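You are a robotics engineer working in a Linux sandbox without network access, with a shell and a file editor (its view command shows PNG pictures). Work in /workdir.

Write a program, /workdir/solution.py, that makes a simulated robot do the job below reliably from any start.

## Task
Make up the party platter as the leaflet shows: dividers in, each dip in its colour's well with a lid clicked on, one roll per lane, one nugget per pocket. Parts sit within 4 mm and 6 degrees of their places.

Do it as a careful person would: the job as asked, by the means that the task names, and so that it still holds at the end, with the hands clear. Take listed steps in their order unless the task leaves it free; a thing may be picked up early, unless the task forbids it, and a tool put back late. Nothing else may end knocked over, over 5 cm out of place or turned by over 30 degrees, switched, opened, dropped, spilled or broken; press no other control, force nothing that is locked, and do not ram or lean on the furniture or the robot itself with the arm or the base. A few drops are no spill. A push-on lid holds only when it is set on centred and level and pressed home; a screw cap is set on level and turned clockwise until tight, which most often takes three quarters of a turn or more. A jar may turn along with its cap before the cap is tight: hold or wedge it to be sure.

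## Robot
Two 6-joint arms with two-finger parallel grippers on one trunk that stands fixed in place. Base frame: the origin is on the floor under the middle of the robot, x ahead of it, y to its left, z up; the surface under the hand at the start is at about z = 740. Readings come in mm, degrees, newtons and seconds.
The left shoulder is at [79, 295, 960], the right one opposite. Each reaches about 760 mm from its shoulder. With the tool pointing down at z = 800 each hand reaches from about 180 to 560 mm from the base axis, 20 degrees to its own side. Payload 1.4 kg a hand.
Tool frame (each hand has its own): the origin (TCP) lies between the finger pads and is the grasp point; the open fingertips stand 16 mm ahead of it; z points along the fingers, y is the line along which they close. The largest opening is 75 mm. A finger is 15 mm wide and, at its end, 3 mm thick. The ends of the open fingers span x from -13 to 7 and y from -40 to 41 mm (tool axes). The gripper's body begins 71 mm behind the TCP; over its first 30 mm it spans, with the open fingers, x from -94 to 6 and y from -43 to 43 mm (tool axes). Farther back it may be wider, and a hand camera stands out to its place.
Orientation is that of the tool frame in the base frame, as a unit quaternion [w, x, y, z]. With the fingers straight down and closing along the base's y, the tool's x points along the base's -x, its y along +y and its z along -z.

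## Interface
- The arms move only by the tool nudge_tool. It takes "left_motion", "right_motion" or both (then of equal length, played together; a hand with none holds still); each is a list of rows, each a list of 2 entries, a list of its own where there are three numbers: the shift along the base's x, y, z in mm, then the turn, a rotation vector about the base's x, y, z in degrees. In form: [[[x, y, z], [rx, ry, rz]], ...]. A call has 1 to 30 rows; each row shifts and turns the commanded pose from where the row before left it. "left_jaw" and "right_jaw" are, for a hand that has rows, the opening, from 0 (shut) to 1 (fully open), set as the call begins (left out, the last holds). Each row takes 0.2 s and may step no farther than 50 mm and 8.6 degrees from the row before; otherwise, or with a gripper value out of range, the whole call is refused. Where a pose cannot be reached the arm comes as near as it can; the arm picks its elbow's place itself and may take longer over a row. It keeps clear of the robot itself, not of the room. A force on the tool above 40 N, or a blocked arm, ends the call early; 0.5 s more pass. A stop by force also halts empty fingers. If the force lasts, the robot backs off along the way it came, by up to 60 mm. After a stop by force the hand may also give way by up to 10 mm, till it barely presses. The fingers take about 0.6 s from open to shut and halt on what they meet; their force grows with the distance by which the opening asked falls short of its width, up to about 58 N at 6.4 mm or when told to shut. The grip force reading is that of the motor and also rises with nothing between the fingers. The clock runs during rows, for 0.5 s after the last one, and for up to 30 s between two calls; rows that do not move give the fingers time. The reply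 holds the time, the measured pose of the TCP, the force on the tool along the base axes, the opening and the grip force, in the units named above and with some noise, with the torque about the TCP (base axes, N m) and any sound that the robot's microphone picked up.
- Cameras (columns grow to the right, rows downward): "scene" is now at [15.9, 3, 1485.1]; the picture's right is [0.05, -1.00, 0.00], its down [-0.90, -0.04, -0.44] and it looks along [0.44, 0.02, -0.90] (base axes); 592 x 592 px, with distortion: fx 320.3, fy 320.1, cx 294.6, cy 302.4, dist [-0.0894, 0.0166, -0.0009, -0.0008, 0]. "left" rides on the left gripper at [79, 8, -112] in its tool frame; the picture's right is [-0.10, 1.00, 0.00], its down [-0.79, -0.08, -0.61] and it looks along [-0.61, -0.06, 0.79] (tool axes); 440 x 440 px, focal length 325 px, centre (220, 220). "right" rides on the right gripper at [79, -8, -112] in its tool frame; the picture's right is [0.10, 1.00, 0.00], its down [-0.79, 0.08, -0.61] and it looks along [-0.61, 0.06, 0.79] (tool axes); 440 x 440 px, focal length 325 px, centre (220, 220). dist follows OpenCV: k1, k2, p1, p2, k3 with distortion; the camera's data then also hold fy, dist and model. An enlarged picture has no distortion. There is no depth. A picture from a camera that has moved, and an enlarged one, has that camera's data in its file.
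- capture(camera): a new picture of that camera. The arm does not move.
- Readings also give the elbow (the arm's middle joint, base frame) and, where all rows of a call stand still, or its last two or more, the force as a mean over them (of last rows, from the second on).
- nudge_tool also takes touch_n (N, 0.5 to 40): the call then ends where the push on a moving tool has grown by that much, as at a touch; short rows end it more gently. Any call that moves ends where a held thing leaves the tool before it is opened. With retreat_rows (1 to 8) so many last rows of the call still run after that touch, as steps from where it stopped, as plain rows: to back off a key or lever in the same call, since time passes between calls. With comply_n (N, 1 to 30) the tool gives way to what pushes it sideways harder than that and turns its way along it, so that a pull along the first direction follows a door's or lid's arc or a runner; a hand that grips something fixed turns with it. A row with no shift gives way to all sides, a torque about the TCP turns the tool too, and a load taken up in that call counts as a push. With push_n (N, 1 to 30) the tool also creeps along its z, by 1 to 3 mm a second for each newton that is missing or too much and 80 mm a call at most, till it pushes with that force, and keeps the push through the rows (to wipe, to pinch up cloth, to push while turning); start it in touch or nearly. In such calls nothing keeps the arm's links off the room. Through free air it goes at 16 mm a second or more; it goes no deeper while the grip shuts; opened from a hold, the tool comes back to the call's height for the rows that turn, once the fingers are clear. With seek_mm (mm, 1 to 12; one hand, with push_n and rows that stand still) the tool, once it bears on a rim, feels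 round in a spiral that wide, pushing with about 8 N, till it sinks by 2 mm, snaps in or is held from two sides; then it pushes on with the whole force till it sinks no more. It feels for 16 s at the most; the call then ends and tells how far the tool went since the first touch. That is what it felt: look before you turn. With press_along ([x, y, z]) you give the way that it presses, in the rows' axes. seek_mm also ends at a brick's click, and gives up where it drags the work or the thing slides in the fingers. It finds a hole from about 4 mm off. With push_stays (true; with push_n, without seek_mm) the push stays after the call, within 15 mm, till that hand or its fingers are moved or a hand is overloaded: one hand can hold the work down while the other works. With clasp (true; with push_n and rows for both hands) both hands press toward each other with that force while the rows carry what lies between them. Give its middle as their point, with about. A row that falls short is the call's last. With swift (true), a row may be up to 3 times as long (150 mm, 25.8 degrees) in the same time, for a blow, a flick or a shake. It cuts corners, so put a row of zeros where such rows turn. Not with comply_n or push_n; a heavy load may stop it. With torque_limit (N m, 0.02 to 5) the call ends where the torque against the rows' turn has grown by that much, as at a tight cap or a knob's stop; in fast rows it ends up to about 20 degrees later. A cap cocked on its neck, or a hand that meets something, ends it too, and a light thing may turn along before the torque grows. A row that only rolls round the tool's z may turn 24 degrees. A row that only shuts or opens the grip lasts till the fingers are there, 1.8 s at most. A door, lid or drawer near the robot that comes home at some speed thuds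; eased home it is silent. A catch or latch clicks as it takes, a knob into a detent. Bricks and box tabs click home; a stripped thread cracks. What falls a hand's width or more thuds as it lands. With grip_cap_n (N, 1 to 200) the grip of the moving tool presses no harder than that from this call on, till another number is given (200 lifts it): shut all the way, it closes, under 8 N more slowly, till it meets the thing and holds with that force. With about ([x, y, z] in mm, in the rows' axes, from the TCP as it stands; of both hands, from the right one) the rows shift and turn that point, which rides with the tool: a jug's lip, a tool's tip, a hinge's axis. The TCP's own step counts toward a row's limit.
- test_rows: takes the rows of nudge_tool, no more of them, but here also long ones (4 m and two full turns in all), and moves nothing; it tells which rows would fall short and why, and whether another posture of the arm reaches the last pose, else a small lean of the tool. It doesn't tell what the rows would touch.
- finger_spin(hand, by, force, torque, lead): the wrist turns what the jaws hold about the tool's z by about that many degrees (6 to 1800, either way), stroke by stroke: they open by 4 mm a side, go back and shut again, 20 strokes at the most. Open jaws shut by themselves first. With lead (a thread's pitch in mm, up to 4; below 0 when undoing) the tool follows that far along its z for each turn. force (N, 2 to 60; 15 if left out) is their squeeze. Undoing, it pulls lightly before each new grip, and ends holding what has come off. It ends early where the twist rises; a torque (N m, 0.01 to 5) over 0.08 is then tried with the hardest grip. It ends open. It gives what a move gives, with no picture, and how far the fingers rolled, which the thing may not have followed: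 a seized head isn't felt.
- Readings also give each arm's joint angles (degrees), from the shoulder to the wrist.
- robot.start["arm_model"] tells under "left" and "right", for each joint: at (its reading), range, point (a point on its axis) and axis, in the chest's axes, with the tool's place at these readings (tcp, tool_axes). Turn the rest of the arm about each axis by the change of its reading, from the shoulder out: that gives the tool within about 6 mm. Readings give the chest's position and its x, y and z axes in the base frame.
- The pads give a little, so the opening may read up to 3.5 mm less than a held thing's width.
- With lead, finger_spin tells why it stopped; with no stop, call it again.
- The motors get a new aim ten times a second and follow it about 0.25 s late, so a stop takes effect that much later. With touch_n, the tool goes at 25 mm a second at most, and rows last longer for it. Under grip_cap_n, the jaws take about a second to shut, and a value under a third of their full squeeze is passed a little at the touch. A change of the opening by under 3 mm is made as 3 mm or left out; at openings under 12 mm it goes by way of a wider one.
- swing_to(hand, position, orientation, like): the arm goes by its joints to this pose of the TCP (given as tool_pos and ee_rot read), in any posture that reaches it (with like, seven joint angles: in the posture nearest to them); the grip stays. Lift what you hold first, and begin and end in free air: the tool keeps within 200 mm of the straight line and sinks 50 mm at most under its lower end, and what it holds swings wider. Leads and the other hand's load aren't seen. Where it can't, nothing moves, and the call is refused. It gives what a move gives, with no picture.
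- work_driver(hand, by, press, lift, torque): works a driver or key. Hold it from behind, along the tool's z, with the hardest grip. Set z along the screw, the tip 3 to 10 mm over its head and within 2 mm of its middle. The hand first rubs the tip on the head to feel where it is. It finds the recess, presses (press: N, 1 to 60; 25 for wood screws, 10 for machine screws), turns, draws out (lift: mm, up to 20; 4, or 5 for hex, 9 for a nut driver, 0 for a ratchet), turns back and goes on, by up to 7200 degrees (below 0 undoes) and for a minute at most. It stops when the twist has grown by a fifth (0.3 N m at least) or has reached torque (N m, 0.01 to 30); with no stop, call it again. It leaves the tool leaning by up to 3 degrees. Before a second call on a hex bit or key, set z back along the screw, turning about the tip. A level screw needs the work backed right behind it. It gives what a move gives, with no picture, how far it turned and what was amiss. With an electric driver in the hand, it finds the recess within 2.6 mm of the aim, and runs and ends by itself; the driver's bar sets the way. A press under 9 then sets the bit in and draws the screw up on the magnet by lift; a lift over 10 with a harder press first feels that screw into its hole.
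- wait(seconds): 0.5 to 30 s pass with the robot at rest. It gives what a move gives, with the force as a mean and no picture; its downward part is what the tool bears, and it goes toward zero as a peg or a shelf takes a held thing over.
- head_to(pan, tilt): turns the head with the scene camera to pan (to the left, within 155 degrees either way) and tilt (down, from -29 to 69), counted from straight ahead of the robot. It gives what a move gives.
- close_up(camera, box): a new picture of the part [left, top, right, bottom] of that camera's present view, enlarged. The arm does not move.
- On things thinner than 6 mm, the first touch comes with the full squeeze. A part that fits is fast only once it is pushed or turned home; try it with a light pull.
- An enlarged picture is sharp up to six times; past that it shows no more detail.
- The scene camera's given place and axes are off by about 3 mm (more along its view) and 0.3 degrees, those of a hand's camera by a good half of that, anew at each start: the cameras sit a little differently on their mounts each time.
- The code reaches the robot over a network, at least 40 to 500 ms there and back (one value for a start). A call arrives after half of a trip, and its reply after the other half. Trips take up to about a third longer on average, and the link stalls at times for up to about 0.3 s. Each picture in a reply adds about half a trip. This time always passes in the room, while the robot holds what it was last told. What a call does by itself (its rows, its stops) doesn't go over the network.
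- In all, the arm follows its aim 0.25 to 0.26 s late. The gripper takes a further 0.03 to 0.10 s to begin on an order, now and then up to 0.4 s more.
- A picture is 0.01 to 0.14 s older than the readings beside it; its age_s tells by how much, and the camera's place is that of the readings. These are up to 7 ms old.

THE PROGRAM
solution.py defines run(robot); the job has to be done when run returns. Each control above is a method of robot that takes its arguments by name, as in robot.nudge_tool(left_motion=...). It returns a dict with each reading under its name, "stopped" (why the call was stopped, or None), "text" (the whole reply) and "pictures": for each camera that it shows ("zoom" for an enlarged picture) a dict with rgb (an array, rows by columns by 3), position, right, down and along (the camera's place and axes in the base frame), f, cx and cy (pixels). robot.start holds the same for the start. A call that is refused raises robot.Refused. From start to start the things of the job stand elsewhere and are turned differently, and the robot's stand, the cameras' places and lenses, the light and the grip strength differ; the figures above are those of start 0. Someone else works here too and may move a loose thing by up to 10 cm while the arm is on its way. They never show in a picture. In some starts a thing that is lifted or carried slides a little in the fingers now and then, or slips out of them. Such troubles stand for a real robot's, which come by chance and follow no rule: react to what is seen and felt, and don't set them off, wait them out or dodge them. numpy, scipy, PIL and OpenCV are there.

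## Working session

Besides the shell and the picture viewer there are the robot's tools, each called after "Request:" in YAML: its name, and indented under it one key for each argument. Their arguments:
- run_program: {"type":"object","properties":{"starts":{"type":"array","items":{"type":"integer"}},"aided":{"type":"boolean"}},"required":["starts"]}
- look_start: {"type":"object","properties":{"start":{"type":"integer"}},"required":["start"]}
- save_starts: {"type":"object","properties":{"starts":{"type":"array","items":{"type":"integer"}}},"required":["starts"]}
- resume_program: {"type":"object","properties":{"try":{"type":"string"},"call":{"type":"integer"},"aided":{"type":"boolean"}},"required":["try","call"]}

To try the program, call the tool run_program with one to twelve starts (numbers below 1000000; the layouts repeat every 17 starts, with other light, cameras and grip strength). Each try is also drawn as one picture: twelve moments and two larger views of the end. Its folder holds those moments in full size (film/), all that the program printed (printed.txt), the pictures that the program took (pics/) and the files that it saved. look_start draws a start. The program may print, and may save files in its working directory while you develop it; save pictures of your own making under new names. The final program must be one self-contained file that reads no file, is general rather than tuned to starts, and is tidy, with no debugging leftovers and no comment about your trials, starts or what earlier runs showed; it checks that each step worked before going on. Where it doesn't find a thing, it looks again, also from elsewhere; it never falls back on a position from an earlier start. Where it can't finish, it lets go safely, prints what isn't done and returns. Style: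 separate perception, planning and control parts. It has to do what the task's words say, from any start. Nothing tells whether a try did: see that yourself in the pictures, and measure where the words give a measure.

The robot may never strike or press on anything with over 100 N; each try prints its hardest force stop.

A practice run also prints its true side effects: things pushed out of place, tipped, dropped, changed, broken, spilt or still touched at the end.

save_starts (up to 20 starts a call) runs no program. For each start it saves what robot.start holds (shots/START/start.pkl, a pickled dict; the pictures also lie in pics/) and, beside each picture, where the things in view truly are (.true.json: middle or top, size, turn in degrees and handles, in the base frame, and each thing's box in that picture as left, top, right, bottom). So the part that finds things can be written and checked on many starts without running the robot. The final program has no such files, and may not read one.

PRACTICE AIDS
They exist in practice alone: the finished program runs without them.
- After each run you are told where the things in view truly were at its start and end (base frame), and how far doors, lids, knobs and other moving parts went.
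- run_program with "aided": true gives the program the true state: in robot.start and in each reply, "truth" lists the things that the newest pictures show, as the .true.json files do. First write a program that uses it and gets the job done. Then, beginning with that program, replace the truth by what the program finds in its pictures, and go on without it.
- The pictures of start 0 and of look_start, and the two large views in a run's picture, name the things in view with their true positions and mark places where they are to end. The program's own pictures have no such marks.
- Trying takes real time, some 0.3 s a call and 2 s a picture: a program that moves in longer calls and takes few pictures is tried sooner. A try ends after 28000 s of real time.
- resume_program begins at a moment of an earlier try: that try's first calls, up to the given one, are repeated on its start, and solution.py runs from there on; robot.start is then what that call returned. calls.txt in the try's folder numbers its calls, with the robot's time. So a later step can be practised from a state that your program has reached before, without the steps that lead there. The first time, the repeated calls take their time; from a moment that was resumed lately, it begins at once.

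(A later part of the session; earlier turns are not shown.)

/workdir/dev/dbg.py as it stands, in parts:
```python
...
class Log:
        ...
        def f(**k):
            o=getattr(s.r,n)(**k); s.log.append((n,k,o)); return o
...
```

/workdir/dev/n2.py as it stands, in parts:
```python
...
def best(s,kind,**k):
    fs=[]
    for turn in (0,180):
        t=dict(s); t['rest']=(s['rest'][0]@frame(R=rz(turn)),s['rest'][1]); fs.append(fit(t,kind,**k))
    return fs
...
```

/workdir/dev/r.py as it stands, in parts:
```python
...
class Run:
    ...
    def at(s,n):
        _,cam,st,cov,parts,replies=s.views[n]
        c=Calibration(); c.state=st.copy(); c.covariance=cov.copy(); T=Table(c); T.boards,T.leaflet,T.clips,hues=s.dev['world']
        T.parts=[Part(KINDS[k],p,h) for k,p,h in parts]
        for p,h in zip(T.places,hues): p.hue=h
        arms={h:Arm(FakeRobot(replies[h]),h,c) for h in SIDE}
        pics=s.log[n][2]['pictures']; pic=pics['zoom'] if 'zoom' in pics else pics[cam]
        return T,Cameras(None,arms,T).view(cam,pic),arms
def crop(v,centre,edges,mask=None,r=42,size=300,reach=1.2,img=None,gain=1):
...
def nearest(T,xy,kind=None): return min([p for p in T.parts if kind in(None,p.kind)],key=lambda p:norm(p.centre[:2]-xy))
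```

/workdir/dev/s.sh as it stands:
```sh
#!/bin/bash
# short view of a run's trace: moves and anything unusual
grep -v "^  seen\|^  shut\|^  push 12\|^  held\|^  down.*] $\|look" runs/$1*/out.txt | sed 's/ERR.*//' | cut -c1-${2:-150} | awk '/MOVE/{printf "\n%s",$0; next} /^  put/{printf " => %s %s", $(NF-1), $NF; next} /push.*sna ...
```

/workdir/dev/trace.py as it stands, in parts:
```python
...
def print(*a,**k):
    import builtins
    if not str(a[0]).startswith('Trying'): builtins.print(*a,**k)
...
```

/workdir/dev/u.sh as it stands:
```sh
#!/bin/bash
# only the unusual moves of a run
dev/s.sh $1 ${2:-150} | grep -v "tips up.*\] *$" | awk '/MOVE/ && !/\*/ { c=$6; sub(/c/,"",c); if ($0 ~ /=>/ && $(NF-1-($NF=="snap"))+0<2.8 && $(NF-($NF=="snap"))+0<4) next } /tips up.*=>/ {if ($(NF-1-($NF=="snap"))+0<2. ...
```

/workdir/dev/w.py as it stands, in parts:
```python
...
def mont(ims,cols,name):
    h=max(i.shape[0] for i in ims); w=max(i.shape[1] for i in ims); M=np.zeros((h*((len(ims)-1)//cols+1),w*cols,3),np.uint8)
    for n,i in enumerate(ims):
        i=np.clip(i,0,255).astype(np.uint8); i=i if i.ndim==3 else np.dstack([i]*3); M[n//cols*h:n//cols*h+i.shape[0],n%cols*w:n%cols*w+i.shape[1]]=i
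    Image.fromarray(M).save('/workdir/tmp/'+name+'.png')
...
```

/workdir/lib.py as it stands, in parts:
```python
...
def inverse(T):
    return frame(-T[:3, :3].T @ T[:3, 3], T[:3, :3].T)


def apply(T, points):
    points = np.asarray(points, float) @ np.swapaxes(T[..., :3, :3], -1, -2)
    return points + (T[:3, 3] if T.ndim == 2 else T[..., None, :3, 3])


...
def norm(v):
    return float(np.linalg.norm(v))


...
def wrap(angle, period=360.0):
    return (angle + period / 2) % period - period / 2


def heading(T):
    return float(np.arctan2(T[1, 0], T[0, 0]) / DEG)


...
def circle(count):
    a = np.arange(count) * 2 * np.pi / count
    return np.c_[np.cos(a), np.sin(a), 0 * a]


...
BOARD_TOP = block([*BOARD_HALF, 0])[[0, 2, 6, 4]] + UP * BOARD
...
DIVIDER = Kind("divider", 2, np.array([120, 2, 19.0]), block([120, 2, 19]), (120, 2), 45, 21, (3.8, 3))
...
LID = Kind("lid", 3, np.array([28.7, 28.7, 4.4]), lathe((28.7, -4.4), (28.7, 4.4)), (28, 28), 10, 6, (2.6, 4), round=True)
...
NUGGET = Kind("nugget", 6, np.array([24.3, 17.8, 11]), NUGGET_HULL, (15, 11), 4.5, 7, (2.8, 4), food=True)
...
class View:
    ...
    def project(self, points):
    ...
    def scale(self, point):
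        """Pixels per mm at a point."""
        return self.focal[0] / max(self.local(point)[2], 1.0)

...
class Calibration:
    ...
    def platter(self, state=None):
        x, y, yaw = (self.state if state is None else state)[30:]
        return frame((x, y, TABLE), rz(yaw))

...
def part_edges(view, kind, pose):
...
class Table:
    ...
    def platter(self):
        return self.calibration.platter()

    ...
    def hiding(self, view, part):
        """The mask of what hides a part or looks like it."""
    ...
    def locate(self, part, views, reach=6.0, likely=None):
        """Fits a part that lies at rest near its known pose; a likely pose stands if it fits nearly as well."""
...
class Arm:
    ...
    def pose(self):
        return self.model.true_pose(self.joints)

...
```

Request:
run_program:
  starts: [1,5,8,10,12,13,14,15,16]
  aided: true

```text
start 1: the program ran to its end; ended at 1820 s after 790 calls; force stops 0; side effects: none; picture: runs/026_start1/film.png
truly, at the start (base frame, mm): party platter middle [409.0, -13.0, 755.0], turned -90.0 degrees; platter divider middle [445.0, -393.0, 767.0], turned -90.0 degrees; platter divider middle [445.0, -439.0, 767.0], turned -90.0 degrees; golden spring roll middle [294.0, 422.0, 760.0], turned 90.0 degrees; golden spring roll middle [342.0, 377.0, 760.0], turned -91.0 degrees; golden spring roll middle [400.0, 372.0, 760.0], turned -88.0 degrees; golden spring roll middle [458.0, 380.0, 760.0], turned -92.0 degrees; golden spring roll middle [516.0, 375.0, 760.0], turned -87.0 degrees; golden spring roll middle [594.0, 432.0, 760.0], turned 0.0 degrees; golden nugget middle [287.0, 239.0, 759.0], turned -84.0 degrees; golden nugget middle [401.0, 244.0, 759.0], turned -124.0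 degrees; golden nugget middle [461.0, 251.0, 759.0], turned -86.0 degrees; golden nugget middle [548.0, 245.0, 759.0], turned 143.0 degrees; golden nugget middle [753.0, 226.0, 751.0], turned 60.0 degrees; chilli dip cup middle [477.0, -246.0, 764.0], turned -152.0 degrees; mustard dip cup middle [563.0, -241.0, 764.0], turned 57.0 degrees
truly, at the end (base frame, mm): party platter middle [409.0, -13.0, 755.0], turned -90.0 degrees; platter divider middle [409.0, 29.0, 765.0], turned -90.0 degrees; platter divider middle [409.0, -56.0, 765.0], turned -90.0 degrees; golden spring roll middle [507.0, 91.0, 758.0], turned 90.0 degrees; golden spring roll middle [467.0, 92.0, 758.0], turned -90.0 degrees; golden spring roll middle [389.0, 93.0, 758.0], turned -90.0 degrees; golden spring roll middle [427.0, 92.0, 758.0], turned -90.0 degrees; golden spring roll middle [349.0, 93.0, 758.0], turned -89.0 degrees; golden spring roll middle [308.0, 91.0, 758.0], turned -90.0 degrees; golden nugget middle [486.0, -150.0, 757.0], turned 178.0 degrees; golden nugget middle [333.0, -150.0, 757.0], turned -179.0 degrees; golden nugget middle [411.0, -150.0, 757.0], turned -2.0 degrees; golden nugget middle [410.0, -91.0, 757.0], turned -2.0 degrees; golden nugget middle [487.0, -91.0, 757.0], turned 178.0 degrees; golden nugget middle [332.0, -91.0, 757.0], turned 0.0 degrees; chilli dip cup middle [331.0, -14.0, 762.0], turned -153.0 degrees
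The platter is made up.

start 5: the program ran to its end; ended at 1642 s after 754 calls; force stops 0; side effects: none; picture: runs/026_start5/film.png
truly, at the start (base frame, mm): party platter middle [342.0, 49.0, 755.0], turned -89.0 degrees; platter divider middle [345.0, -343.0, 767.0], turned -90.0 degrees; platter divider middle [345.0, -389.0, 767.0], turned -90.0 degrees; golden spring roll middle [179.0, 472.0, 760.0], turned 108.0 degrees; golden spring roll middle [241.0, 430.0, 760.0], turned -88.0 degrees; golden spring roll middle [299.0, 428.0, 760.0], turned -85.0 degrees; golden spring roll middle [356.0, 438.0, 760.0], turned -89.0 degrees; golden spring roll middle [415.0, 435.0, 760.0], turned -84.0 degrees; golden spring roll middle [531.0, 482.0, 752.0], turned 119.0 degrees; golden nugget middle [192.0, 290.0, 759.0], turned -81.0 degrees; golden nugget middle [249.0, 301.0, 759.0], turned -92.0 degrees; golden nugget middle [307.0, 297.0, 759.0], turned 96.0 degrees; golden nugget middle [365.0, 309.0, 759.0], turned -83.0 degrees; golden nugget middle [472.0, 347.0, 759.0], turned -7.0 degrees; golden nugget middle [563.0, 336.0, 751.0], turned 159.0 degrees; chilli dip cup middle [335.0, -189.0, 764.0], turned -90.0 degrees
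truly, at the end (base frame, mm): party platter middle [342.0, 49.0, 755.0], turned -89.0 degrees; platter divider middle [343.0, 7.0, 765.0], turned -89.0 degrees; platter divider middle [341.0, 91.0, 765.0], turned -89.0 degrees; golden spring roll middle [242.0, 152.0, 758.0], turned 91.0 degrees; golden spring roll middle [322.0, 153.0, 758.0], turned -91.0 degrees; golden spring roll middle [399.0, 155.0, 758.0], turned -89.0 degrees; golden spring roll middle [360.0, 154.0, 758.0], turned -88.0 degrees; golden spring roll middle [438.0, 157.0, 758.0], turned -88.0 degrees; golden spring roll middle [281.0, 153.0, 758.0], turned 91.0 degrees; golden nugget middle [342.0, -29.0, 757.0], turned -179.0 degrees; golden nugget middle [423.0, -29.0, 757.0], turned -179.0 degrees; golden nugget middle [265.0, -88.0, 757.0], turned -175.0 degrees; golden nugget middle [342.0, -86.0, 757.0], turned 1.0 degrees; golden nugget middle [423.0, -86.0, 757.0], turned -3.0 degrees; golden nugget middle [264.0, -30.0, 757.0], turned 1.0 degrees; chilli dip cup middle [264.0, 47.0, 762.0], turned -89.0 degrees
The platter is made up.

start 8: the program ran to its end; ended at 1666 s after 798 calls; force stops 0; side effects: none; picture: runs/026_start8/film.png
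truly, at the start (base frame, mm): party platter middle [400.0, 34.0, 755.0], turned -90.0 degrees; platter divider middle [395.0, -343.0, 767.0], turned -90.0 degrees; platter divider middle [395.0, -389.0, 767.0], turned -90.0 degrees; golden spring roll middle [250.0, 401.0, 760.0], turned -87.0 degrees; golden spring roll middle [308.0, 407.0, 760.0], turned -92.0 degrees; golden spring roll middle [366.0, 401.0, 760.0], turned -89.0 degrees; golden spring roll middle [375.0, 492.0, 753.0], turned 0.0 degrees; golden spring roll middle [493.0, 469.0, 760.0], turned 85.0 degrees; golden nugget middle [250.0, 270.0, 759.0], turned -85.0 degrees; golden nugget middle [308.0, 278.0, 759.0], turned -96.0 degrees; golden nugget middle [366.0, 270.0, 759.0], turned 92.0 degrees; golden nugget middle [429.0, 381.0, 759.0], turned 159.0 degrees; golden nugget middle [633.0, 299.0, 751.0], turned -97.0 degrees; golden nugget middle [562.0, 306.0, 759.0], turned 83.0 degrees; chilli dip cup middle [385.0, -189.0, 764.0], turned -90.0 degrees; mustard dip cup middle [480.0, -189.0, 764.0], turned -90.0 degrees
truly, at the end (base frame, mm): party platter middle [400.0, 34.0, 755.0], turned -90.0 degrees; platter divider middle [399.0, -8.0, 765.0], turned -90.0 degrees; platter divider middle [399.0, 76.0, 765.0], turned -90.0 degrees; golden spring roll middle [459.0, 142.0, 758.0], turned -90.0 degrees; golden spring roll middle [420.0, 139.0, 758.0], turned -91.0 degrees; golden spring roll middle [500.0, 140.0, 758.0], turned -90.0 degrees; golden spring roll middle [342.0, 140.0, 758.0], turned -91.0 degrees; golden spring roll middle [382.0, 140.0, 758.0], turned 90.0 degrees; golden spring roll middle [301.0, 142.0, 758.0], turned -88.0 degrees; golden nugget middle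 [478.0, -44.0, 757.0], turned 0.0 degrees; golden nugget middle [399.0, -100.0, 757.0], turned -176.0 degrees; golden nugget middle [401.0, -45.0, 757.0], turned -178.0 degrees; golden nugget middle [479.0, -101.0, 757.0], turned -179.0 degrees; golden nugget middle [323.0, -44.0, 757.0], turned -178.0 degrees; golden nugget middle [323.0, -103.0, 757.0], turned -2.0 degrees; chilli dip cup middle [322.0, 33.0, 762.0], turned -91.0 degrees
The platter is made up.

start 10: the program ran to its end; ended at 2988 s after 1183 calls; force stops 0; side effects: none; picture: runs/026_start10/film.png
truly, at the start (base frame, mm): party platter middle [450.0, 34.0, 755.0], turned -90.0 degrees; platter divider middle [433.0, -354.0, 767.0], turned -90.0 degrees; platter divider middle [433.0, -400.0, 767.0], turned -90.0 degrees; golden spring roll middle [300.0, 401.0, 760.0], turned -87.0 degrees; golden spring roll middle [358.0, 407.0, 760.0], turned -92.0 degrees; golden spring roll middle [416.0, 401.0, 760.0], turned -89.0 degrees; golden spring roll middle [474.0, 407.0, 760.0], turned -93.0 degrees; golden spring roll middle [532.0, 401.0, 760.0], turned -88.0 degrees; golden spring roll middle [618.0, 489.0, 758.0], turned -119.0 degrees; golden nugget middle [286.0, 274.0, 759.0], turned -74.0 degrees; golden nugget middle [358.0, 278.0, 759.0], turned -96.0 degrees; golden nugget middle [416.0, 270.0, 759.0], turned 92.0 degrees; golden nugget middle [474.0, 278.0, 759.0], turned -87.0 degrees; golden nugget middle [632.0, 368.0, 754.0], turned -92.0 degrees; golden nugget middle [630.0, 299.0, 756.0], turned 89.0 degrees; chilli dip cup middle [423.0, -200.0, 764.0], turned -90.0 degrees
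truly, at the end (base frame, mm): party platter middle [450.0, 34.0, 755.0], turned -90.0 degrees; platter divider middle [450.0, -8.0, 765.0], turned -90.0 degrees; platter divider middle [450.0, 76.0, 765.0], turned -90.0 degrees; golden spring roll middle [429.0, 139.0, 758.0], turned -90.0 degrees; golden spring roll middle [510.0, 140.0, 758.0], turned -91.0 degrees; golden spring roll middle [548.0, 141.0, 758.0], turned -91.0 degrees; golden spring roll middle [470.0, 140.0, 758.0], turned -90.0 degrees; golden spring roll middle [391.0, 140.0, 758.0], turned -91.0 degrees; golden spring roll middle [351.0, 139.0, 758.0], turned -91.0 degrees; golden nugget middle [527.0, -103.0, 757.0], turned -180.0 degrees; golden nugget middle [374.0, -102.0, 757.0], turned 179.0 degrees; golden nugget middle [451.0, -101.0, 757.0], turned -177.0 degrees; golden nugget middle [530.0, -44.0, 757.0], turned -2.0 degrees; golden nugget middle [450.0, -43.0, 757.0], turned -179.0 degrees; golden nugget middle [373.0, -43.0, 757.0], turned -179.0 degrees; chilli dip cup middle [372.0, 34.0, 762.0], turned -89.0 degrees
The platter is made up.

start 12: the program ran to its end; ended at 1711 s after 782 calls; force stops 0; side effects: none; picture: runs/026_start12/film.png
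truly, at the start (base frame, mm): party platter middle [440.0, -21.0, 755.0], turned -89.0 degrees; platter divider middle [390.0, -408.0, 767.0], turned -90.0 degrees; platter divider middle [390.0, -454.0, 767.0], turned -90.0 degrees; golden spring roll middle [226.0, 400.0, 760.0], turned 99.0 degrees; golden spring roll middle [306.0, 413.0, 760.0], turned -91.0 degrees; golden spring roll middle [350.0, 353.0, 760.0], turned -90.0 degrees; golden spring roll middle [399.0, 391.0, 760.0], turned 92.0 degrees; golden spring roll middle [466.0, 352.0, 760.0], turned -89.0 degrees; golden spring roll middle [524.0, 358.0, 760.0], turned -92.0 degrees; golden nugget middle [233.0, 224.0, 759.0], turned -86.0 degrees; golden nugget middle [291.0, 231.0, 759.0], turned -97.0 degrees; golden nugget middle [354.0, 247.0, 759.0], turned 89.0 degrees; golden nugget middle [407.0, 230.0, 759.0], turned -88.0 degrees; golden nugget middle [489.0, 200.0, 759.0], turned -84.0 degrees; golden nugget middle [654.0, 243.0, 751.0], turned -153.0 degrees; chilli dip cup middle [382.0, -254.0, 764.0], turned -90.0 degrees
truly, at the end (base frame, mm): party platter middle [440.0, -21.0, 755.0], turned -89.0 degrees; platter divider middle [442.0, -64.0, 765.0], turned -89.0 degrees; platter divider middle [439.0, 21.0, 765.0], turned -89.0 degrees; golden spring roll middle [340.0, 84.0, 758.0], turned 89.0 degrees; golden spring roll middle [499.0, 84.0, 758.0], turned -91.0 degrees; golden spring roll middle [418.0, 83.0, 758.0], turned -90.0 degrees; golden spring roll middle [457.0, 86.0, 758.0], turned 91.0 degrees; golden spring roll middle [538.0, 85.0, 758.0], turned -90.0 degrees; golden spring roll middle [379.0, 85.0, 758.0], turned -89.0 degrees; golden nugget middle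 [520.0, -158.0, 757.0], turned 179.0 degrees; golden nugget middle [443.0, -159.0, 757.0], turned -176.0 degrees; golden nugget middle [444.0, -99.0, 757.0], turned 179.0 degrees; golden nugget middle [521.0, -98.0, 757.0], turned 179.0 degrees; golden nugget middle [363.0, -159.0, 757.0], turned 2.0 degrees; golden nugget middle [364.0, -99.0, 757.0], turned -176.0 degrees; chilli dip cup middle [363.0, -23.0, 762.0], turned -90.0 degrees
The platter is made up.

start 13: the program ran to its end; ended at 1513 s after 679 calls; force stops 0; side effects: none; picture: runs/026_start13/film.png
truly, at the start (base frame, mm): party platter middle [417.0, 22.0, 755.0], turned -89.0 degrees; platter divider middle [394.0, -361.0, 767.0], turned -90.0 degrees; platter divider middle [394.0, -407.0, 767.0], turned -90.0 degrees; golden spring roll middle [225.0, 450.0, 760.0], turned -84.0 degrees; golden spring roll middle [291.0, 421.0, 760.0], turned -91.0 degrees; golden spring roll middle [349.0, 416.0, 760.0], turned -88.0 degrees; golden spring roll middle [407.0, 423.0, 760.0], turned -92.0 degrees; golden spring roll middle [465.0, 418.0, 760.0], turned -87.0 degrees; golden spring roll middle [570.0, 487.0, 752.0], turned 106.0 degrees; golden nugget middle [217.0, 322.0, 759.0], turned 99.0 degrees; golden nugget middle [289.0, 271.0, 759.0], turned 15.0 degrees; golden nugget middle [351.0, 285.0, 759.0], turned 93.0 degrees; golden nugget middle [409.0, 294.0, 759.0], turned -86.0 degrees; golden nugget middle [600.0, 342.0, 751.0], turned 116.0 degrees; golden nugget middle [526.0, 389.0, 759.0], turned -91.0 degrees; chilli dip cup middle [383.0, -207.0, 764.0], turned -90.0 degrees
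truly, at the end (base frame, mm): party platter middle [417.0, 22.0, 755.0], turned -89.0 degrees; platter divider middle [416.0, 64.0, 765.0], turned -89.0 degrees; platter divider middle [417.0, -20.0, 765.0], turned -89.0 degrees; golden spring roll middle [358.0, 126.0, 758.0], turned -90.0 degrees; golden spring roll middle [476.0, 129.0, 758.0], turned -90.0 degrees; golden spring roll middle [512.0, 129.0, 758.0], turned -90.0 degrees; golden spring roll middle [398.0, 128.0, 758.0], turned -90.0 degrees; golden spring roll middle [436.0, 128.0, 758.0], turned -90.0 degrees; golden spring roll middle [318.0, 126.0, 758.0], turned 89.0 degrees; golden nugget middle [498.0, -53.0, 757.0], turned -179.0 degrees; golden nugget middle [417.0, -56.0, 757.0], turned -1.0 degrees; golden nugget middle [342.0, -116.0, 757.0], turned -179.0 degrees; golden nugget middle [419.0, -116.0, 757.0], turned 1.0 degrees; golden nugget middle [340.0, -56.0, 757.0], turned -2.0 degrees; golden nugget middle [498.0, -114.0, 757.0], turned 178.0 degrees; chilli dip cup middle [339.0, 20.0, 762.0], turned -88.0 degrees
The platter is made up.

start 14: the program ran to its end; ended at 1696 s after 715 calls; force stops 0; side effects: none; picture: runs/026_start14/film.png
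truly, at the start (base frame, mm): party platter middle [352.0, 107.0, 755.0], turned -85.0 degrees; platter divider middle [345.0, -293.0, 767.0], turned -90.0 degrees; platter divider middle [345.0, -339.0, 767.0], turned -90.0 degrees; golden spring roll middle [192.0, 492.0, 760.0], turned -85.0 degrees; golden spring roll middle [250.0, 500.0, 760.0], turned -90.0 degrees; golden spring roll middle [308.0, 495.0, 760.0], turned -87.0 degrees; golden spring roll middle [366.0, 503.0, 760.0], turned -91.0 degrees; golden spring roll middle [424.0, 499.0, 760.0], turned -86.0 degrees; golden spring roll middle [482.0, 506.0, 760.0], turned -89.0 degrees; golden nugget middle [178.0, 354.0, 759.0], turned -97.0 degrees; golden nugget middle [254.0, 371.0, 759.0], turned -94.0 degrees; golden nugget middle [312.0, 365.0, 759.0], turned 94.0 degrees; golden nugget middle [370.0, 374.0, 759.0], turned -85.0 degrees; golden nugget middle [428.0, 342.0, 759.0], turned -101.0 degrees; golden nugget middle [579.0, 420.0, 751.0], turned 125.0 degrees; chilli dip cup middle [352.0, -155.0, 764.0], turned 84.0 degrees
truly, at the end (base frame, mm): party platter middle [352.0, 107.0, 755.0], turned -85.0 degrees; platter divider middle [349.0, 149.0, 765.0], turned -85.0 degrees; platter divider middle [356.0, 66.0, 765.0], turned -85.0 degrees; golden spring roll middle [441.0, 222.0, 758.0], turned -87.0 degrees; golden spring roll middle [287.0, 208.0, 758.0], turned -86.0 degrees; golden spring roll middle [364.0, 216.0, 758.0], turned -86.0 degrees; golden spring roll middle [245.0, 204.0, 758.0], turned -84.0 degrees; golden spring roll middle [404.0, 219.0, 758.0], turned -85.0 degrees; golden spring roll middle [325.0, 211.0, 758.0], turned -84.0 degrees; golden nugget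 middle [281.0, 21.0, 757.0], turned -176.0 degrees; golden nugget middle [365.0, -27.0, 757.0], turned -174.0 degrees; golden nugget middle [438.0, 36.0, 757.0], turned 5.0 degrees; golden nugget middle [286.0, -35.0, 757.0], turned 4.0 degrees; golden nugget middle [442.0, -20.0, 757.0], turned -173.0 degrees; golden nugget middle [360.0, 29.0, 757.0], turned 4.0 degrees; chilli dip cup middle [274.0, 100.0, 762.0], turned 87.0 degrees
The platter is made up.

start 15: the program ran to its end; ended at 1806 s after 799 calls; force stops 0; side effects: none; picture: runs/026_start15/film.png
truly, at the start (base frame, mm): party platter middle [450.0, -66.0, 755.0], turned -90.0 degrees; platter divider middle [430.0, -460.0, 767.0], turned -88.0 degrees; platter divider middle [432.0, -506.0, 767.0], turned -88.0 degrees; golden spring roll middle [300.0, 301.0, 760.0], turned -87.0 degrees; golden spring roll middle [358.0, 307.0, 760.0], turned -92.0 degrees; golden spring roll middle [416.0, 301.0, 760.0], turned -89.0 degrees; golden spring roll middle [474.0, 307.0, 760.0], turned -93.0 degrees; golden spring roll middle [532.0, 301.0, 760.0], turned -88.0 degrees; golden spring roll middle [590.0, 307.0, 760.0], turned -91.0 degrees; golden nugget middle [296.0, 156.0, 759.0], turned -96.0 degrees; golden nugget middle [358.0, 178.0, 759.0], turned -96.0 degrees; golden nugget middle [416.0, 170.0, 759.0], turned 92.0 degrees; golden nugget middle [474.0, 178.0, 759.0], turned -87.0 degrees; golden nugget middle [554.0, 203.0, 759.0], turned -66.0 degrees; golden nugget middle [683.0, 249.0, 751.0], turned -34.0 degrees; chilli dip cup middle [413.0, -306.0, 764.0], turned -88.0 degrees
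truly, at the end (base frame, mm): party platter middle [448.0, -67.0, 755.0], turned -89.0 degrees; platter divider middle [449.0, -109.0, 765.0], turned -90.0 degrees; platter divider middle [448.0, -25.0, 765.0], turned -90.0 degrees; golden spring roll middle [387.0, 38.0, 758.0], turned -90.0 degrees; golden spring roll middle [465.0, 38.0, 758.0], turned -90.0 degrees; golden spring roll middle [548.0, 40.0, 758.0], turned -90.0 degrees; golden spring roll middle [426.0, 38.0, 758.0], turned -90.0 degrees; golden spring roll middle [506.0, 40.0, 758.0], turned -89.0 degrees; golden spring roll middle [350.0, 40.0, 758.0], turned 90.0 degrees; golden nugget middle [530.0, -200.0, 757.0], turned -178.0 degrees; golden nugget middle [449.0, -203.0, 757.0], turned -176.0 degrees; golden nugget middle [373.0, -205.0, 757.0], turned 2.0 degrees; golden nugget middle [530.0, -145.0, 757.0], turned 180.0 degrees; golden nugget middle [451.0, -146.0, 757.0], turned 178.0 degrees; golden nugget middle [373.0, -145.0, 757.0], turned -1.0 degrees; chilli dip cup middle [370.0, -67.0, 762.0], turned -86.0 degrees
The platter is made up.

start 16: the program ran to its end; ended at 1575 s after 749 calls; force stops 0; side effects: none; picture: runs/026_start16/film.png
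truly, at the start (base frame, mm): party platter middle [376.0, 31.0, 755.0], turned -88.0 degrees; platter divider middle [327.0, -355.0, 767.0], turned -89.0 degrees; platter divider middle [328.0, -401.0, 767.0], turned -89.0 degrees; golden spring roll middle [243.0, 420.0, 760.0], turned -88.0 degrees; golden spring roll middle [302.0, 418.0, 760.0], turned -85.0 degrees; golden spring roll middle [359.0, 429.0, 760.0], turned -89.0 degrees; golden spring roll middle [417.0, 427.0, 760.0], turned -84.0 degrees; golden spring roll middle [475.0, 437.0, 760.0], turned -87.0 degrees; golden nugget middle [184.0, 327.0, 759.0], turned 95.0 degrees; golden nugget middle [249.0, 280.0, 759.0], turned -83.0 degrees; golden nugget middle [312.0, 288.0, 759.0], turned 96.0 degrees; golden nugget middle [369.0, 300.0, 759.0], turned -83.0 degrees; golden nugget middle [417.0, 338.0, 759.0], turned -81.0 degrees; chilli dip cup middle [314.0, -201.0, 764.0], turned -89.0 degrees; mustard dip cup middle [493.0, -303.0, 764.0], turned 9.0 degrees; plum dip cup middle [192.0, -191.0, 764.0], turned 178.0 degrees
truly, at the end (base frame, mm): party platter middle [376.0, 31.0, 755.0], turned -88.0 degrees; platter divider middle [375.0, 73.0, 765.0], turned -88.0 degrees; platter divider middle [377.0, -11.0, 765.0], turned -88.0 degrees; golden spring roll middle [275.0, 132.0, 758.0], turned 92.0 degrees; golden spring roll middle [314.0, 134.0, 758.0], turned -89.0 degrees; golden spring roll middle [391.0, 136.0, 758.0], turned -88.0 degrees; golden spring roll middle [470.0, 140.0, 758.0], turned -89.0 degrees; golden spring roll middle [352.0, 135.0, 758.0], turned -89.0 degrees; golden spring roll middle [431.0, 138.0, 758.0], turned -89.0 degrees; golden nugget middle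 [301.0, -51.0, 757.0], turned -179.0 degrees; golden nugget middle [302.0, -109.0, 757.0], turned 1.0 degrees; golden nugget middle [458.0, -43.0, 757.0], turned -177.0 degrees; golden nugget middle [377.0, -47.0, 757.0], turned 2.0 degrees; golden nugget middle [459.0, -102.0, 757.0], turned -2.0 degrees; golden nugget middle [379.0, -104.0, 757.0], turned -178.0 degrees; chilli dip cup middle [298.0, 27.0, 762.0], turned -86.0 degrees
The platter is made up.
```

```bash
cd /workdir; cd runs; for p in 10:a 12:c 13:d 14:e 15:f 16:g; do mv 026_start${p%:*} 026_start${p#*:}; done; cd ..; cat > dev/e.py <<'E'
from r import *
import glob
for d in sorted(glob.glob('/workdir/runs/%s*'%sys.argv[1])):
    R=Run(d.split('/')[-1]); n=max(R.views); T,v,arms=R.at(n); last={}
    out=[]; tp=None
    for c,k,o in R.log[-40:]:
        for t in o.get('truth',[]) or []:
            if 'party' in t['name']: tp=t
    P=T.platter.copy(); dp=P[:2,3]-tp['centre'][:2]; P[:2,3]=np.clip(P[:2,3],np.array(tp['centre'][:2])-.5,np.array(tp['centre'][:2])+.5)
    for pl in T.places:
        g=P@pl.pose; best=None
        for c,k,o in R.log[::-1]:
            c=[t for t in o.get('truth',[]) or [] if pl.kind.name in t['name'] and norm(np.array(t['centre'])-g[:3,3])<15]
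            if c: best=c[0]; break
        if best:
            e=norm(np.array(best['centre'][:2])-g[:2,3]); a=0 if pl.kind.round else abs(wrap(heading(g)-best['yaw']-90*(pl.kind is DIVIDER),180))
            out.append('%.1f/%.0f%s'%(e,a,'t%d'%best['tilt'] if best['tilt']>4 else ''))
        elif pl.kind is not LID: out.append('-')
    print(d[-6:],' '.join(out))
E
cd dev; python3 e.py 026; cd ..; for s in 1 5 8 a c d e f g; do echo -n "$s: "; grep -c MOVE runs/026_start$s/out.txt | tr '\n' ' '; grep -c JAM runs/026_start$s/out.txt | tr '\n' ' '; grep SETBACK runs/026_start$s/out.txt | cut -c1-75 | tr '\n' ';'; tail -1 runs/026_start$s/out.txt; done
```

```text
start1 0.6/0 0.4/0 - - 0.6/0 1.7/0 0.8/0 1.2/0 0.7/0 0.6/1 2.1/0 1.0/2 2.3/2 2.3/1 0.5/2 1.4/2 1.5/0
start5 0.4/0 0.9/0 - - 0.5/0 0.3/1 1.0/0 1.4/1 2.7/2 1.0/0 1.4/0 0.9/4 2.5/0 1.4/4 2.4/0 1.1/0 1.3/0
start8 1.2/0 1.5/0 - - 0.5/0 1.3/0 2.5/0 0.5/1 1.6/0 1.1/1 2.6/2 1.7/1 2.8/4 0.9/2 0.5/0 0.9/2 0.9/2
starta 0.5/0 1.0/0 - - 0.7/0 1.5/1 1.4/1 0.9/0 0.9/0 0.9/1 0.5/1 0.7/0 2.1/3 2.5/1 2.5/2 1.6/1 2.1/1
startc 0.3/0 1.4/0 - - 1.1/0 1.5/1 2.1/2 1.6/0 1.3/1 1.4/0 1.1/2 1.7/2 1.8/3 1.1/1 1.9/2 2.9/2 1.9/3
startd 0.1/0 1.0/0 - - 0.2/0 1.6/1 1.9/1 1.3/1 2.8/1 2.2/1 1.6/2 1.2/3 1.6/0 0.8/0 2.7/0 1.3/2 1.8/3
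starte 0.7/0 1.3/0 - - 0.4/0 0.8/2 2.6/0 2.3/1 1.8/1 3.2/1 0.4/1 1.8/2 1.9/1 0.4/1 1.4/0 1.2/1 1.5/1
startf 0.1/0 0.9/0 - - 1.2/0 2.0/0 1.3/1 2.4/0 1.9/0 1.4/0 2.5/0 3.9/2 0.7/4 1.8/2 3.0/0 2.1/2 2.3/1
startg 1.1/0 0.7/0 - - 0.9/0 0.2/1 0.8/1 1.3/0 0.8/1 1.6/1 2.2/0 0.7/4 2.0/0 1.0/1 2.2/1 1.4/0 1.0/1
1: 38 0 #101 SETBACK the dip is not where it was (7, 70);real 877 s
5: 30 0 real 805 s
8: 29 2 real 856 s
a: 52 1 #426 SETBACK something near the roll has been moved (118, 123);#464 SETBACK something near the roll has been moved (120, 124);#703 SETBACK the nugget is not where it was (42, 70);#729 SETBACK the nugget is not where it was (38, 63);#757 SETBACK the nugget is not where it was (40, 70);#783 SETBACK the nugget is not where it was (41, 70);#805 SETBACK the nugget is not where it was (41, 70);#833 SETBACK the nugget is not where it was (42, 69);#947 SETBACK the nugget is not where it was (42, 68);#969 SETBACK the nugget is not where it was (38, 68);#991 SETBACK the nugget is not where it was (43, 69);#1013 SETBACK the nugget is not where it was (43, 69);#1037 SETBACK the nugget is not where it was (33, 70);#1063 SETBACK the nugget is not where it was (34, 60);#1114 SETBACK the fingers missed the nugget (71, 72);real 1453 s
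c: 26 5 real 841 s
d: 28 0 real 770 s
e: 24 0 real 801 s
f: 32 0 #129 SETBACK the dip is not where it was (9, 64);real 866 s
g: 28 1 real 813 s
```

```bash
cd /workdir; dev/u.sh 026_starta 125 | head -90
```

```text
#33 survey [2, 3, 3, 6, 4]
ready [2, 3, 3, 6, 6] platter [ 448.6   34.3    0.2] offsets [-2.0 -2.1 -0.5] [-0.1  1.6 -1.1]
#52 t138 MOVE r divider(434,-400)->(448,76) c0.4 y0 t30 l0 a-2 g4/19/14
  down #76 7 miss [ 0.3  0.4 20.9  0.2 -0.4  0.1] JAM => 1.3 0.3]
#154 t299 MOVE r dip(517,-198)->(449,33) c0.6 y-75 t-5 l0 a0 g50/66/60 => 1.2 4.5]
#323 t749 MOVE l roll(411,399)->(547,139) c1.8 y0 t0 l-6 a0 g28/43/33
#398 t908 MOVE l roll(299,400)->(429,139) c1.0 y180 t0 l0 a0 g28/43/33
#423 t960 MOVE l roll(529,402)->(390,139) c1.0 y180 t0 l0 a0 g28/43/33
  gone #425 [('nugget', array([ 630.3,  366.3,  751.0]))]
  gone #426 [('nugget', array([ 630.3,  366.3,  751.0]))]
#426 SETBACK something near the roll has been moved (118, 123)
  gone #430 [('nugget', array([ 630.3,  366.3,  751.0])), ('nugget', array([ 639.4,  297.5,  751.0]))]
#430 survey [2, 3, 3, 6, 4]
#449 t1025 MOVE l roll(545,139)->(548,139) c5.4 y0 t0 l-6 a0 g28/33/33
#452 t1043 MOVE l roll(427,137)->(429,139) c2.2 y180 t0 l0 a0 g28/37/33
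#455 t1053 MOVE l roll(508,140)->(508,139) c4.3 y0 t0 l0 a0 g28/33/33
#458 t1064 MOVE l roll(546,141)->(548,139) c8.1 y0 t-10 l0 a-13 g28/33/33
#460 t1068 MOVE l roll(529,400)->(390,139) c1.2 y180 t0 l0 a0 g28/43/33
  gone #463 [('nugget', array([ 629.3,  366.3,  751.0]))]
  gone #464 [('nugget', array([ 629.3,  366.3,  751.0]))]
#464 SETBACK something near the roll has been moved (120, 124)
  gone #468 [('nugget', array([ 629.3,  366.3,  751.0])), ('nugget', array([ 636.8,  299.5,  751.0]))]
#468 survey [2, 3, 3, 6, 4]
#487 t1139 MOVE l roll(529,400)->(390,139) c1.8 y180 t0 l0 a0 g28/43/33
  gone #490 [('nugget', array([ 630.8,  365.4,  751.0]))] => 1.6 3.6]
#513 t1201 MOVE l roll(612,485)->(375,375)* c7.0 y0 t40 l0 a-5 g28/43/37
#516 t1214 MOVE l roll(613,488)->(375,375)* c8.0 y0 t40 l-6 a-22 g28/43/37 => 2.0 -0.1]
#542 t1268 MOVE l roll(374,377)->(350,139) c1.6 y180 t-10 l0 a-2 g28/43/33 => 1.5 4.0]
#568 t1325 MOVE l roll(349,139)->(350,139) c4.3 y180 t0 l-6 a0 g28/33/33
#570 t1150 MOVE r nugget(284,272)->(527,-102) c6.8 y180 t42 l0 a0 g35/51/45
#598 t1353 MOVE l nugget(413,268)->(449,-102) c4.5 y180 t36 l0 a0 g35/51/45 => 1.8 6.5]
#701 t1655 MOVE l nugget(630,365)->(449,-44) c12.1 y-90 t30 l0 a0 g48/64/58
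#703 SETBACK the nugget is not where it was (42, 70)
  gone #707 [('nugget', array([ 630.8,  365.4,  751.0])), ('nugget', array([ 636.4,  300.6,  751.0]))]
#707 survey [2, 3, 3, 6, 4]
#726 t1724 MOVE l nugget(636,299)->(639,263)* c19.6 y90 t45 l40 a0 g0/0/0
#729 SETBACK the nugget is not where it was (38, 63)
  gone #733 [('nugget', array([ 631.9,  364.6,  751.0])), ('nugget', array([ 636.4,  299.8,  751.0]))]
#733 survey [2, 3, 3, 6, 4]
#752 t1808 MOVE r nugget(449,-101)->(449,-102) c2.6 y180 t0 l0 a0 g35/45/45
#754 t1804 MOVE l nugget(631,364)->(449,-44) c12.4 y-90 t36 l0 a0 g48/64/58
#757 SETBACK the nugget is not where it was (40, 70)
  gone #761 [('nugget', array([ 631.3,  364.6,  750.9])), ('nugget', array([ 636.7,  299.7,  751.0]))]
#761 survey [2, 3, 3, 6, 4]
#780 t1891 MOVE l nugget(636,299)->(639,263)* c18.5 y90 t45 l40 a0 g0/0/0
#783 SETBACK the nugget is not where it was (41, 70)
  gone #787 [('nugget', array([ 629.1,  365.7,  751.1])), ('nugget', array([ 636.7,  299.7,  751.0]))]
#787 survey [2, 3, 3, 6, 4]
#803 t1966 MOVE l nugget(632,296)->(449,-44) c13.1 y-75 t30 l0 a0 g48/64/54
#805 SETBACK the nugget is not where it was (41, 70)
  gone #809 [('nugget', array([ 630.2,  364.9,  751.0]))]
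#809 survey [2, 3, 3, 6, 5]
#828 t2034 MOVE l nugget(629,365)->(573,346)* c2.6 y-165 t0 l56 a0 g0/0/0
#831 t2054 MOVE l nugget(631,299)->(449,-44) c13.5 y90 t30 l0 a0 g48/64/58
#833 SETBACK the nugget is not where it was (42, 69)
  gone #837 [('nugget', array([ 631.8,  299.9,  750.7])), ('nugget', array([ 630.5,  367.1,  751.0]))]
#837 survey [2, 3, 3, 6, 4]
#856 t2122 MOVE l nugget(634,369)->(633,405)* c18.5 y90 t45 l-40 a0 g0/0/0
#859 t2143 MOVE l nugget(633,364)->(637,423)* c26.3 y90 t45 l-40 a0 g0/0/0
  gone #875 [('nugget', array([ 624.7,  303.3,  751.0]))]
#875 survey [2, 3, 3, 6, 5]
#891 t2230 MOVE l nugget(640,411)->(449,-44) c12.5 y180 t49 l0 a0 g35/45/41 => 6.9 1.1]
#943 t2297 MOVE l nugget(636,300)->(371,-44) c11.1 y45 t36 l0 a0 g42/51/47
#947 SETBACK the nugget is not where it was (42, 68)
  gone #951 [('nugget', array([ 636.3,  300.7,  751.0]))]
#951 survey [2, 3, 3, 6, 5]
#967 t2416 MOVE l nugget(636,300)->(642,359)* c16.8 y75 t45 l-40 a0 g0/0/0
#969 SETBACK the nugget is not where it was (38, 68)
  gone #973 [('nugget', array([ 636.2,  300.2,  751.0]))]
#973 survey [2, 3, 3, 6, 5]
#989 t2476 MOVE l nugget(637,300)->(371,-44) c11.5 y45 t36 l0 a0 g42/51/47
#991 SETBACK the nugget is not where it was (43, 69)
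  gone #995 [('nugget', array([ 637.2,  300.5,  751.0]))]
#995 survey [2, 3, 3, 6, 5]
#1011 t2536 MOVE l nugget(636,300)->(371,-44) c11.2 y45 t36 l0 a0 g42/51/47
#1013 SETBACK the nugget is not where it was (43, 69)
  gone #1017 [('nugget', array([ 636.3,  300.2,  751.0]))]
#1017 survey [2, 3, 3, 6, 5]
#1033 t2596 MOVE l nugget(636,300)->(371,-44) c11.4 y-165 t-20 l-7 a0 g36/42/46
#1035 t2604 MOVE l nugget(627,299)->(591,299)* c3.1 y0 t0 l-46 a0 g0/0/0
#1037 SETBACK the nugget is not where it was (33, 70)
  gone #1041 [('nugget', array([ 627.3,  299.2,  751.0]))]
#1041 survey [2, 3, 3, 6, 5]
#1060 t2671 MOVE l nugget(636,299)->(638,264)* c19.0 y90 t45 l40 a0 g0/0/0
#1063 SETBACK the nugget is not where it was (34, 60)
  gone #1067 [('nugget', array([ 636.2,  299.9,  751.0]))]
#1067 survey [2, 3, 3, 6, 5]
#1086 t2749 MOVE l nugget(636,299)->(642,335)* c18.6 y75 t45 l-40 a0 g0/0/0
#1103 survey [2, 3, 3, 6, 6]
```

```bash
cd /workdir/dev; cat > p9.py <<'E'
from r import *
R=Run('026_starta'); T,v,arms=R.at(703)
tr=[t for t in R.log[703][2]['truth'] if 'nugget' in t['name'] and t['centre'][0]>600]; print(tr)
print([ (b[:3,3].round(1),round(heading(b),1)) for b in T.boards])
for t in tr: print(apply(inverse(T.boards[0]),np.array(t['centre'])))
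ims=[]
for n,xy in((703,(630,365)),(947,(630,300)),(991,(630,300)),(1037,(630,300)),(706,(630,330))):
    n=min(k for k in R.views if k>=n-(n==706)); T,v,arms=R.at(n); p=nearest(T,np.array(xy),NUGGET); f=T.locate(p,[v],9)
    e=part_edges(v,NUGGET,f.pose); im=crop(v,p.centre,e,T.hiding(v,p),70,380)
    c=apply(T.boards[0],BOARD_TOP); u=v.project(p.centre); k=380/(2*v.scale(p.centre)*70)
    for a,b in zip(c,np.roll(c,1,0)):
        for q in np.linspace(a,b,80):
            w=(v.project(q)-u)*k+190
            if abs(w).max()<1000: cv2.circle(im,tuple(int(x) for x in w),1,(0,255,255),-1)
    ims.append(im); print(n,v.camera,f.pose[:3,3].round(1),f.matched,f.visible)
mont(ims,5,'a')
E
python3 p9.py
```

```text
[{'name': 'golden nugget', 'centre': [632.0, 368.0, 754.0], 'size': [49.0, 36.0, 22.0], 'yaw': -89.0, 'tilt': 33, 'foot_top_z': [733.0, 774.0]}, {'name': 'golden nugget', 'centre': [630.0, 299.0, 756.0], 'size': [49.0, 36.0, 22.0], 'yaw': 89.0, 'tilt': 33, 'foot_top_z': [734.0, 778.0]}]
[(array([ 439.6,  347.3,  740.0]), 0.0), (array([ 432.6, -290.7,  740.0]), 0.5)]
[ 192.4   20.7   14.0]
[190.4 -48.3  16.0]
703 left [ 634.6  367.2  751.0] 42 70
947 left [ 636.0  296.2  751.0] 42 68
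991 left [ 635.8  299.2  751.0] 43 69
1037 left [ 626.7  298.5  751.0] 33 70
705 scene [ 636.4  300.6  751.0] 0 0
```

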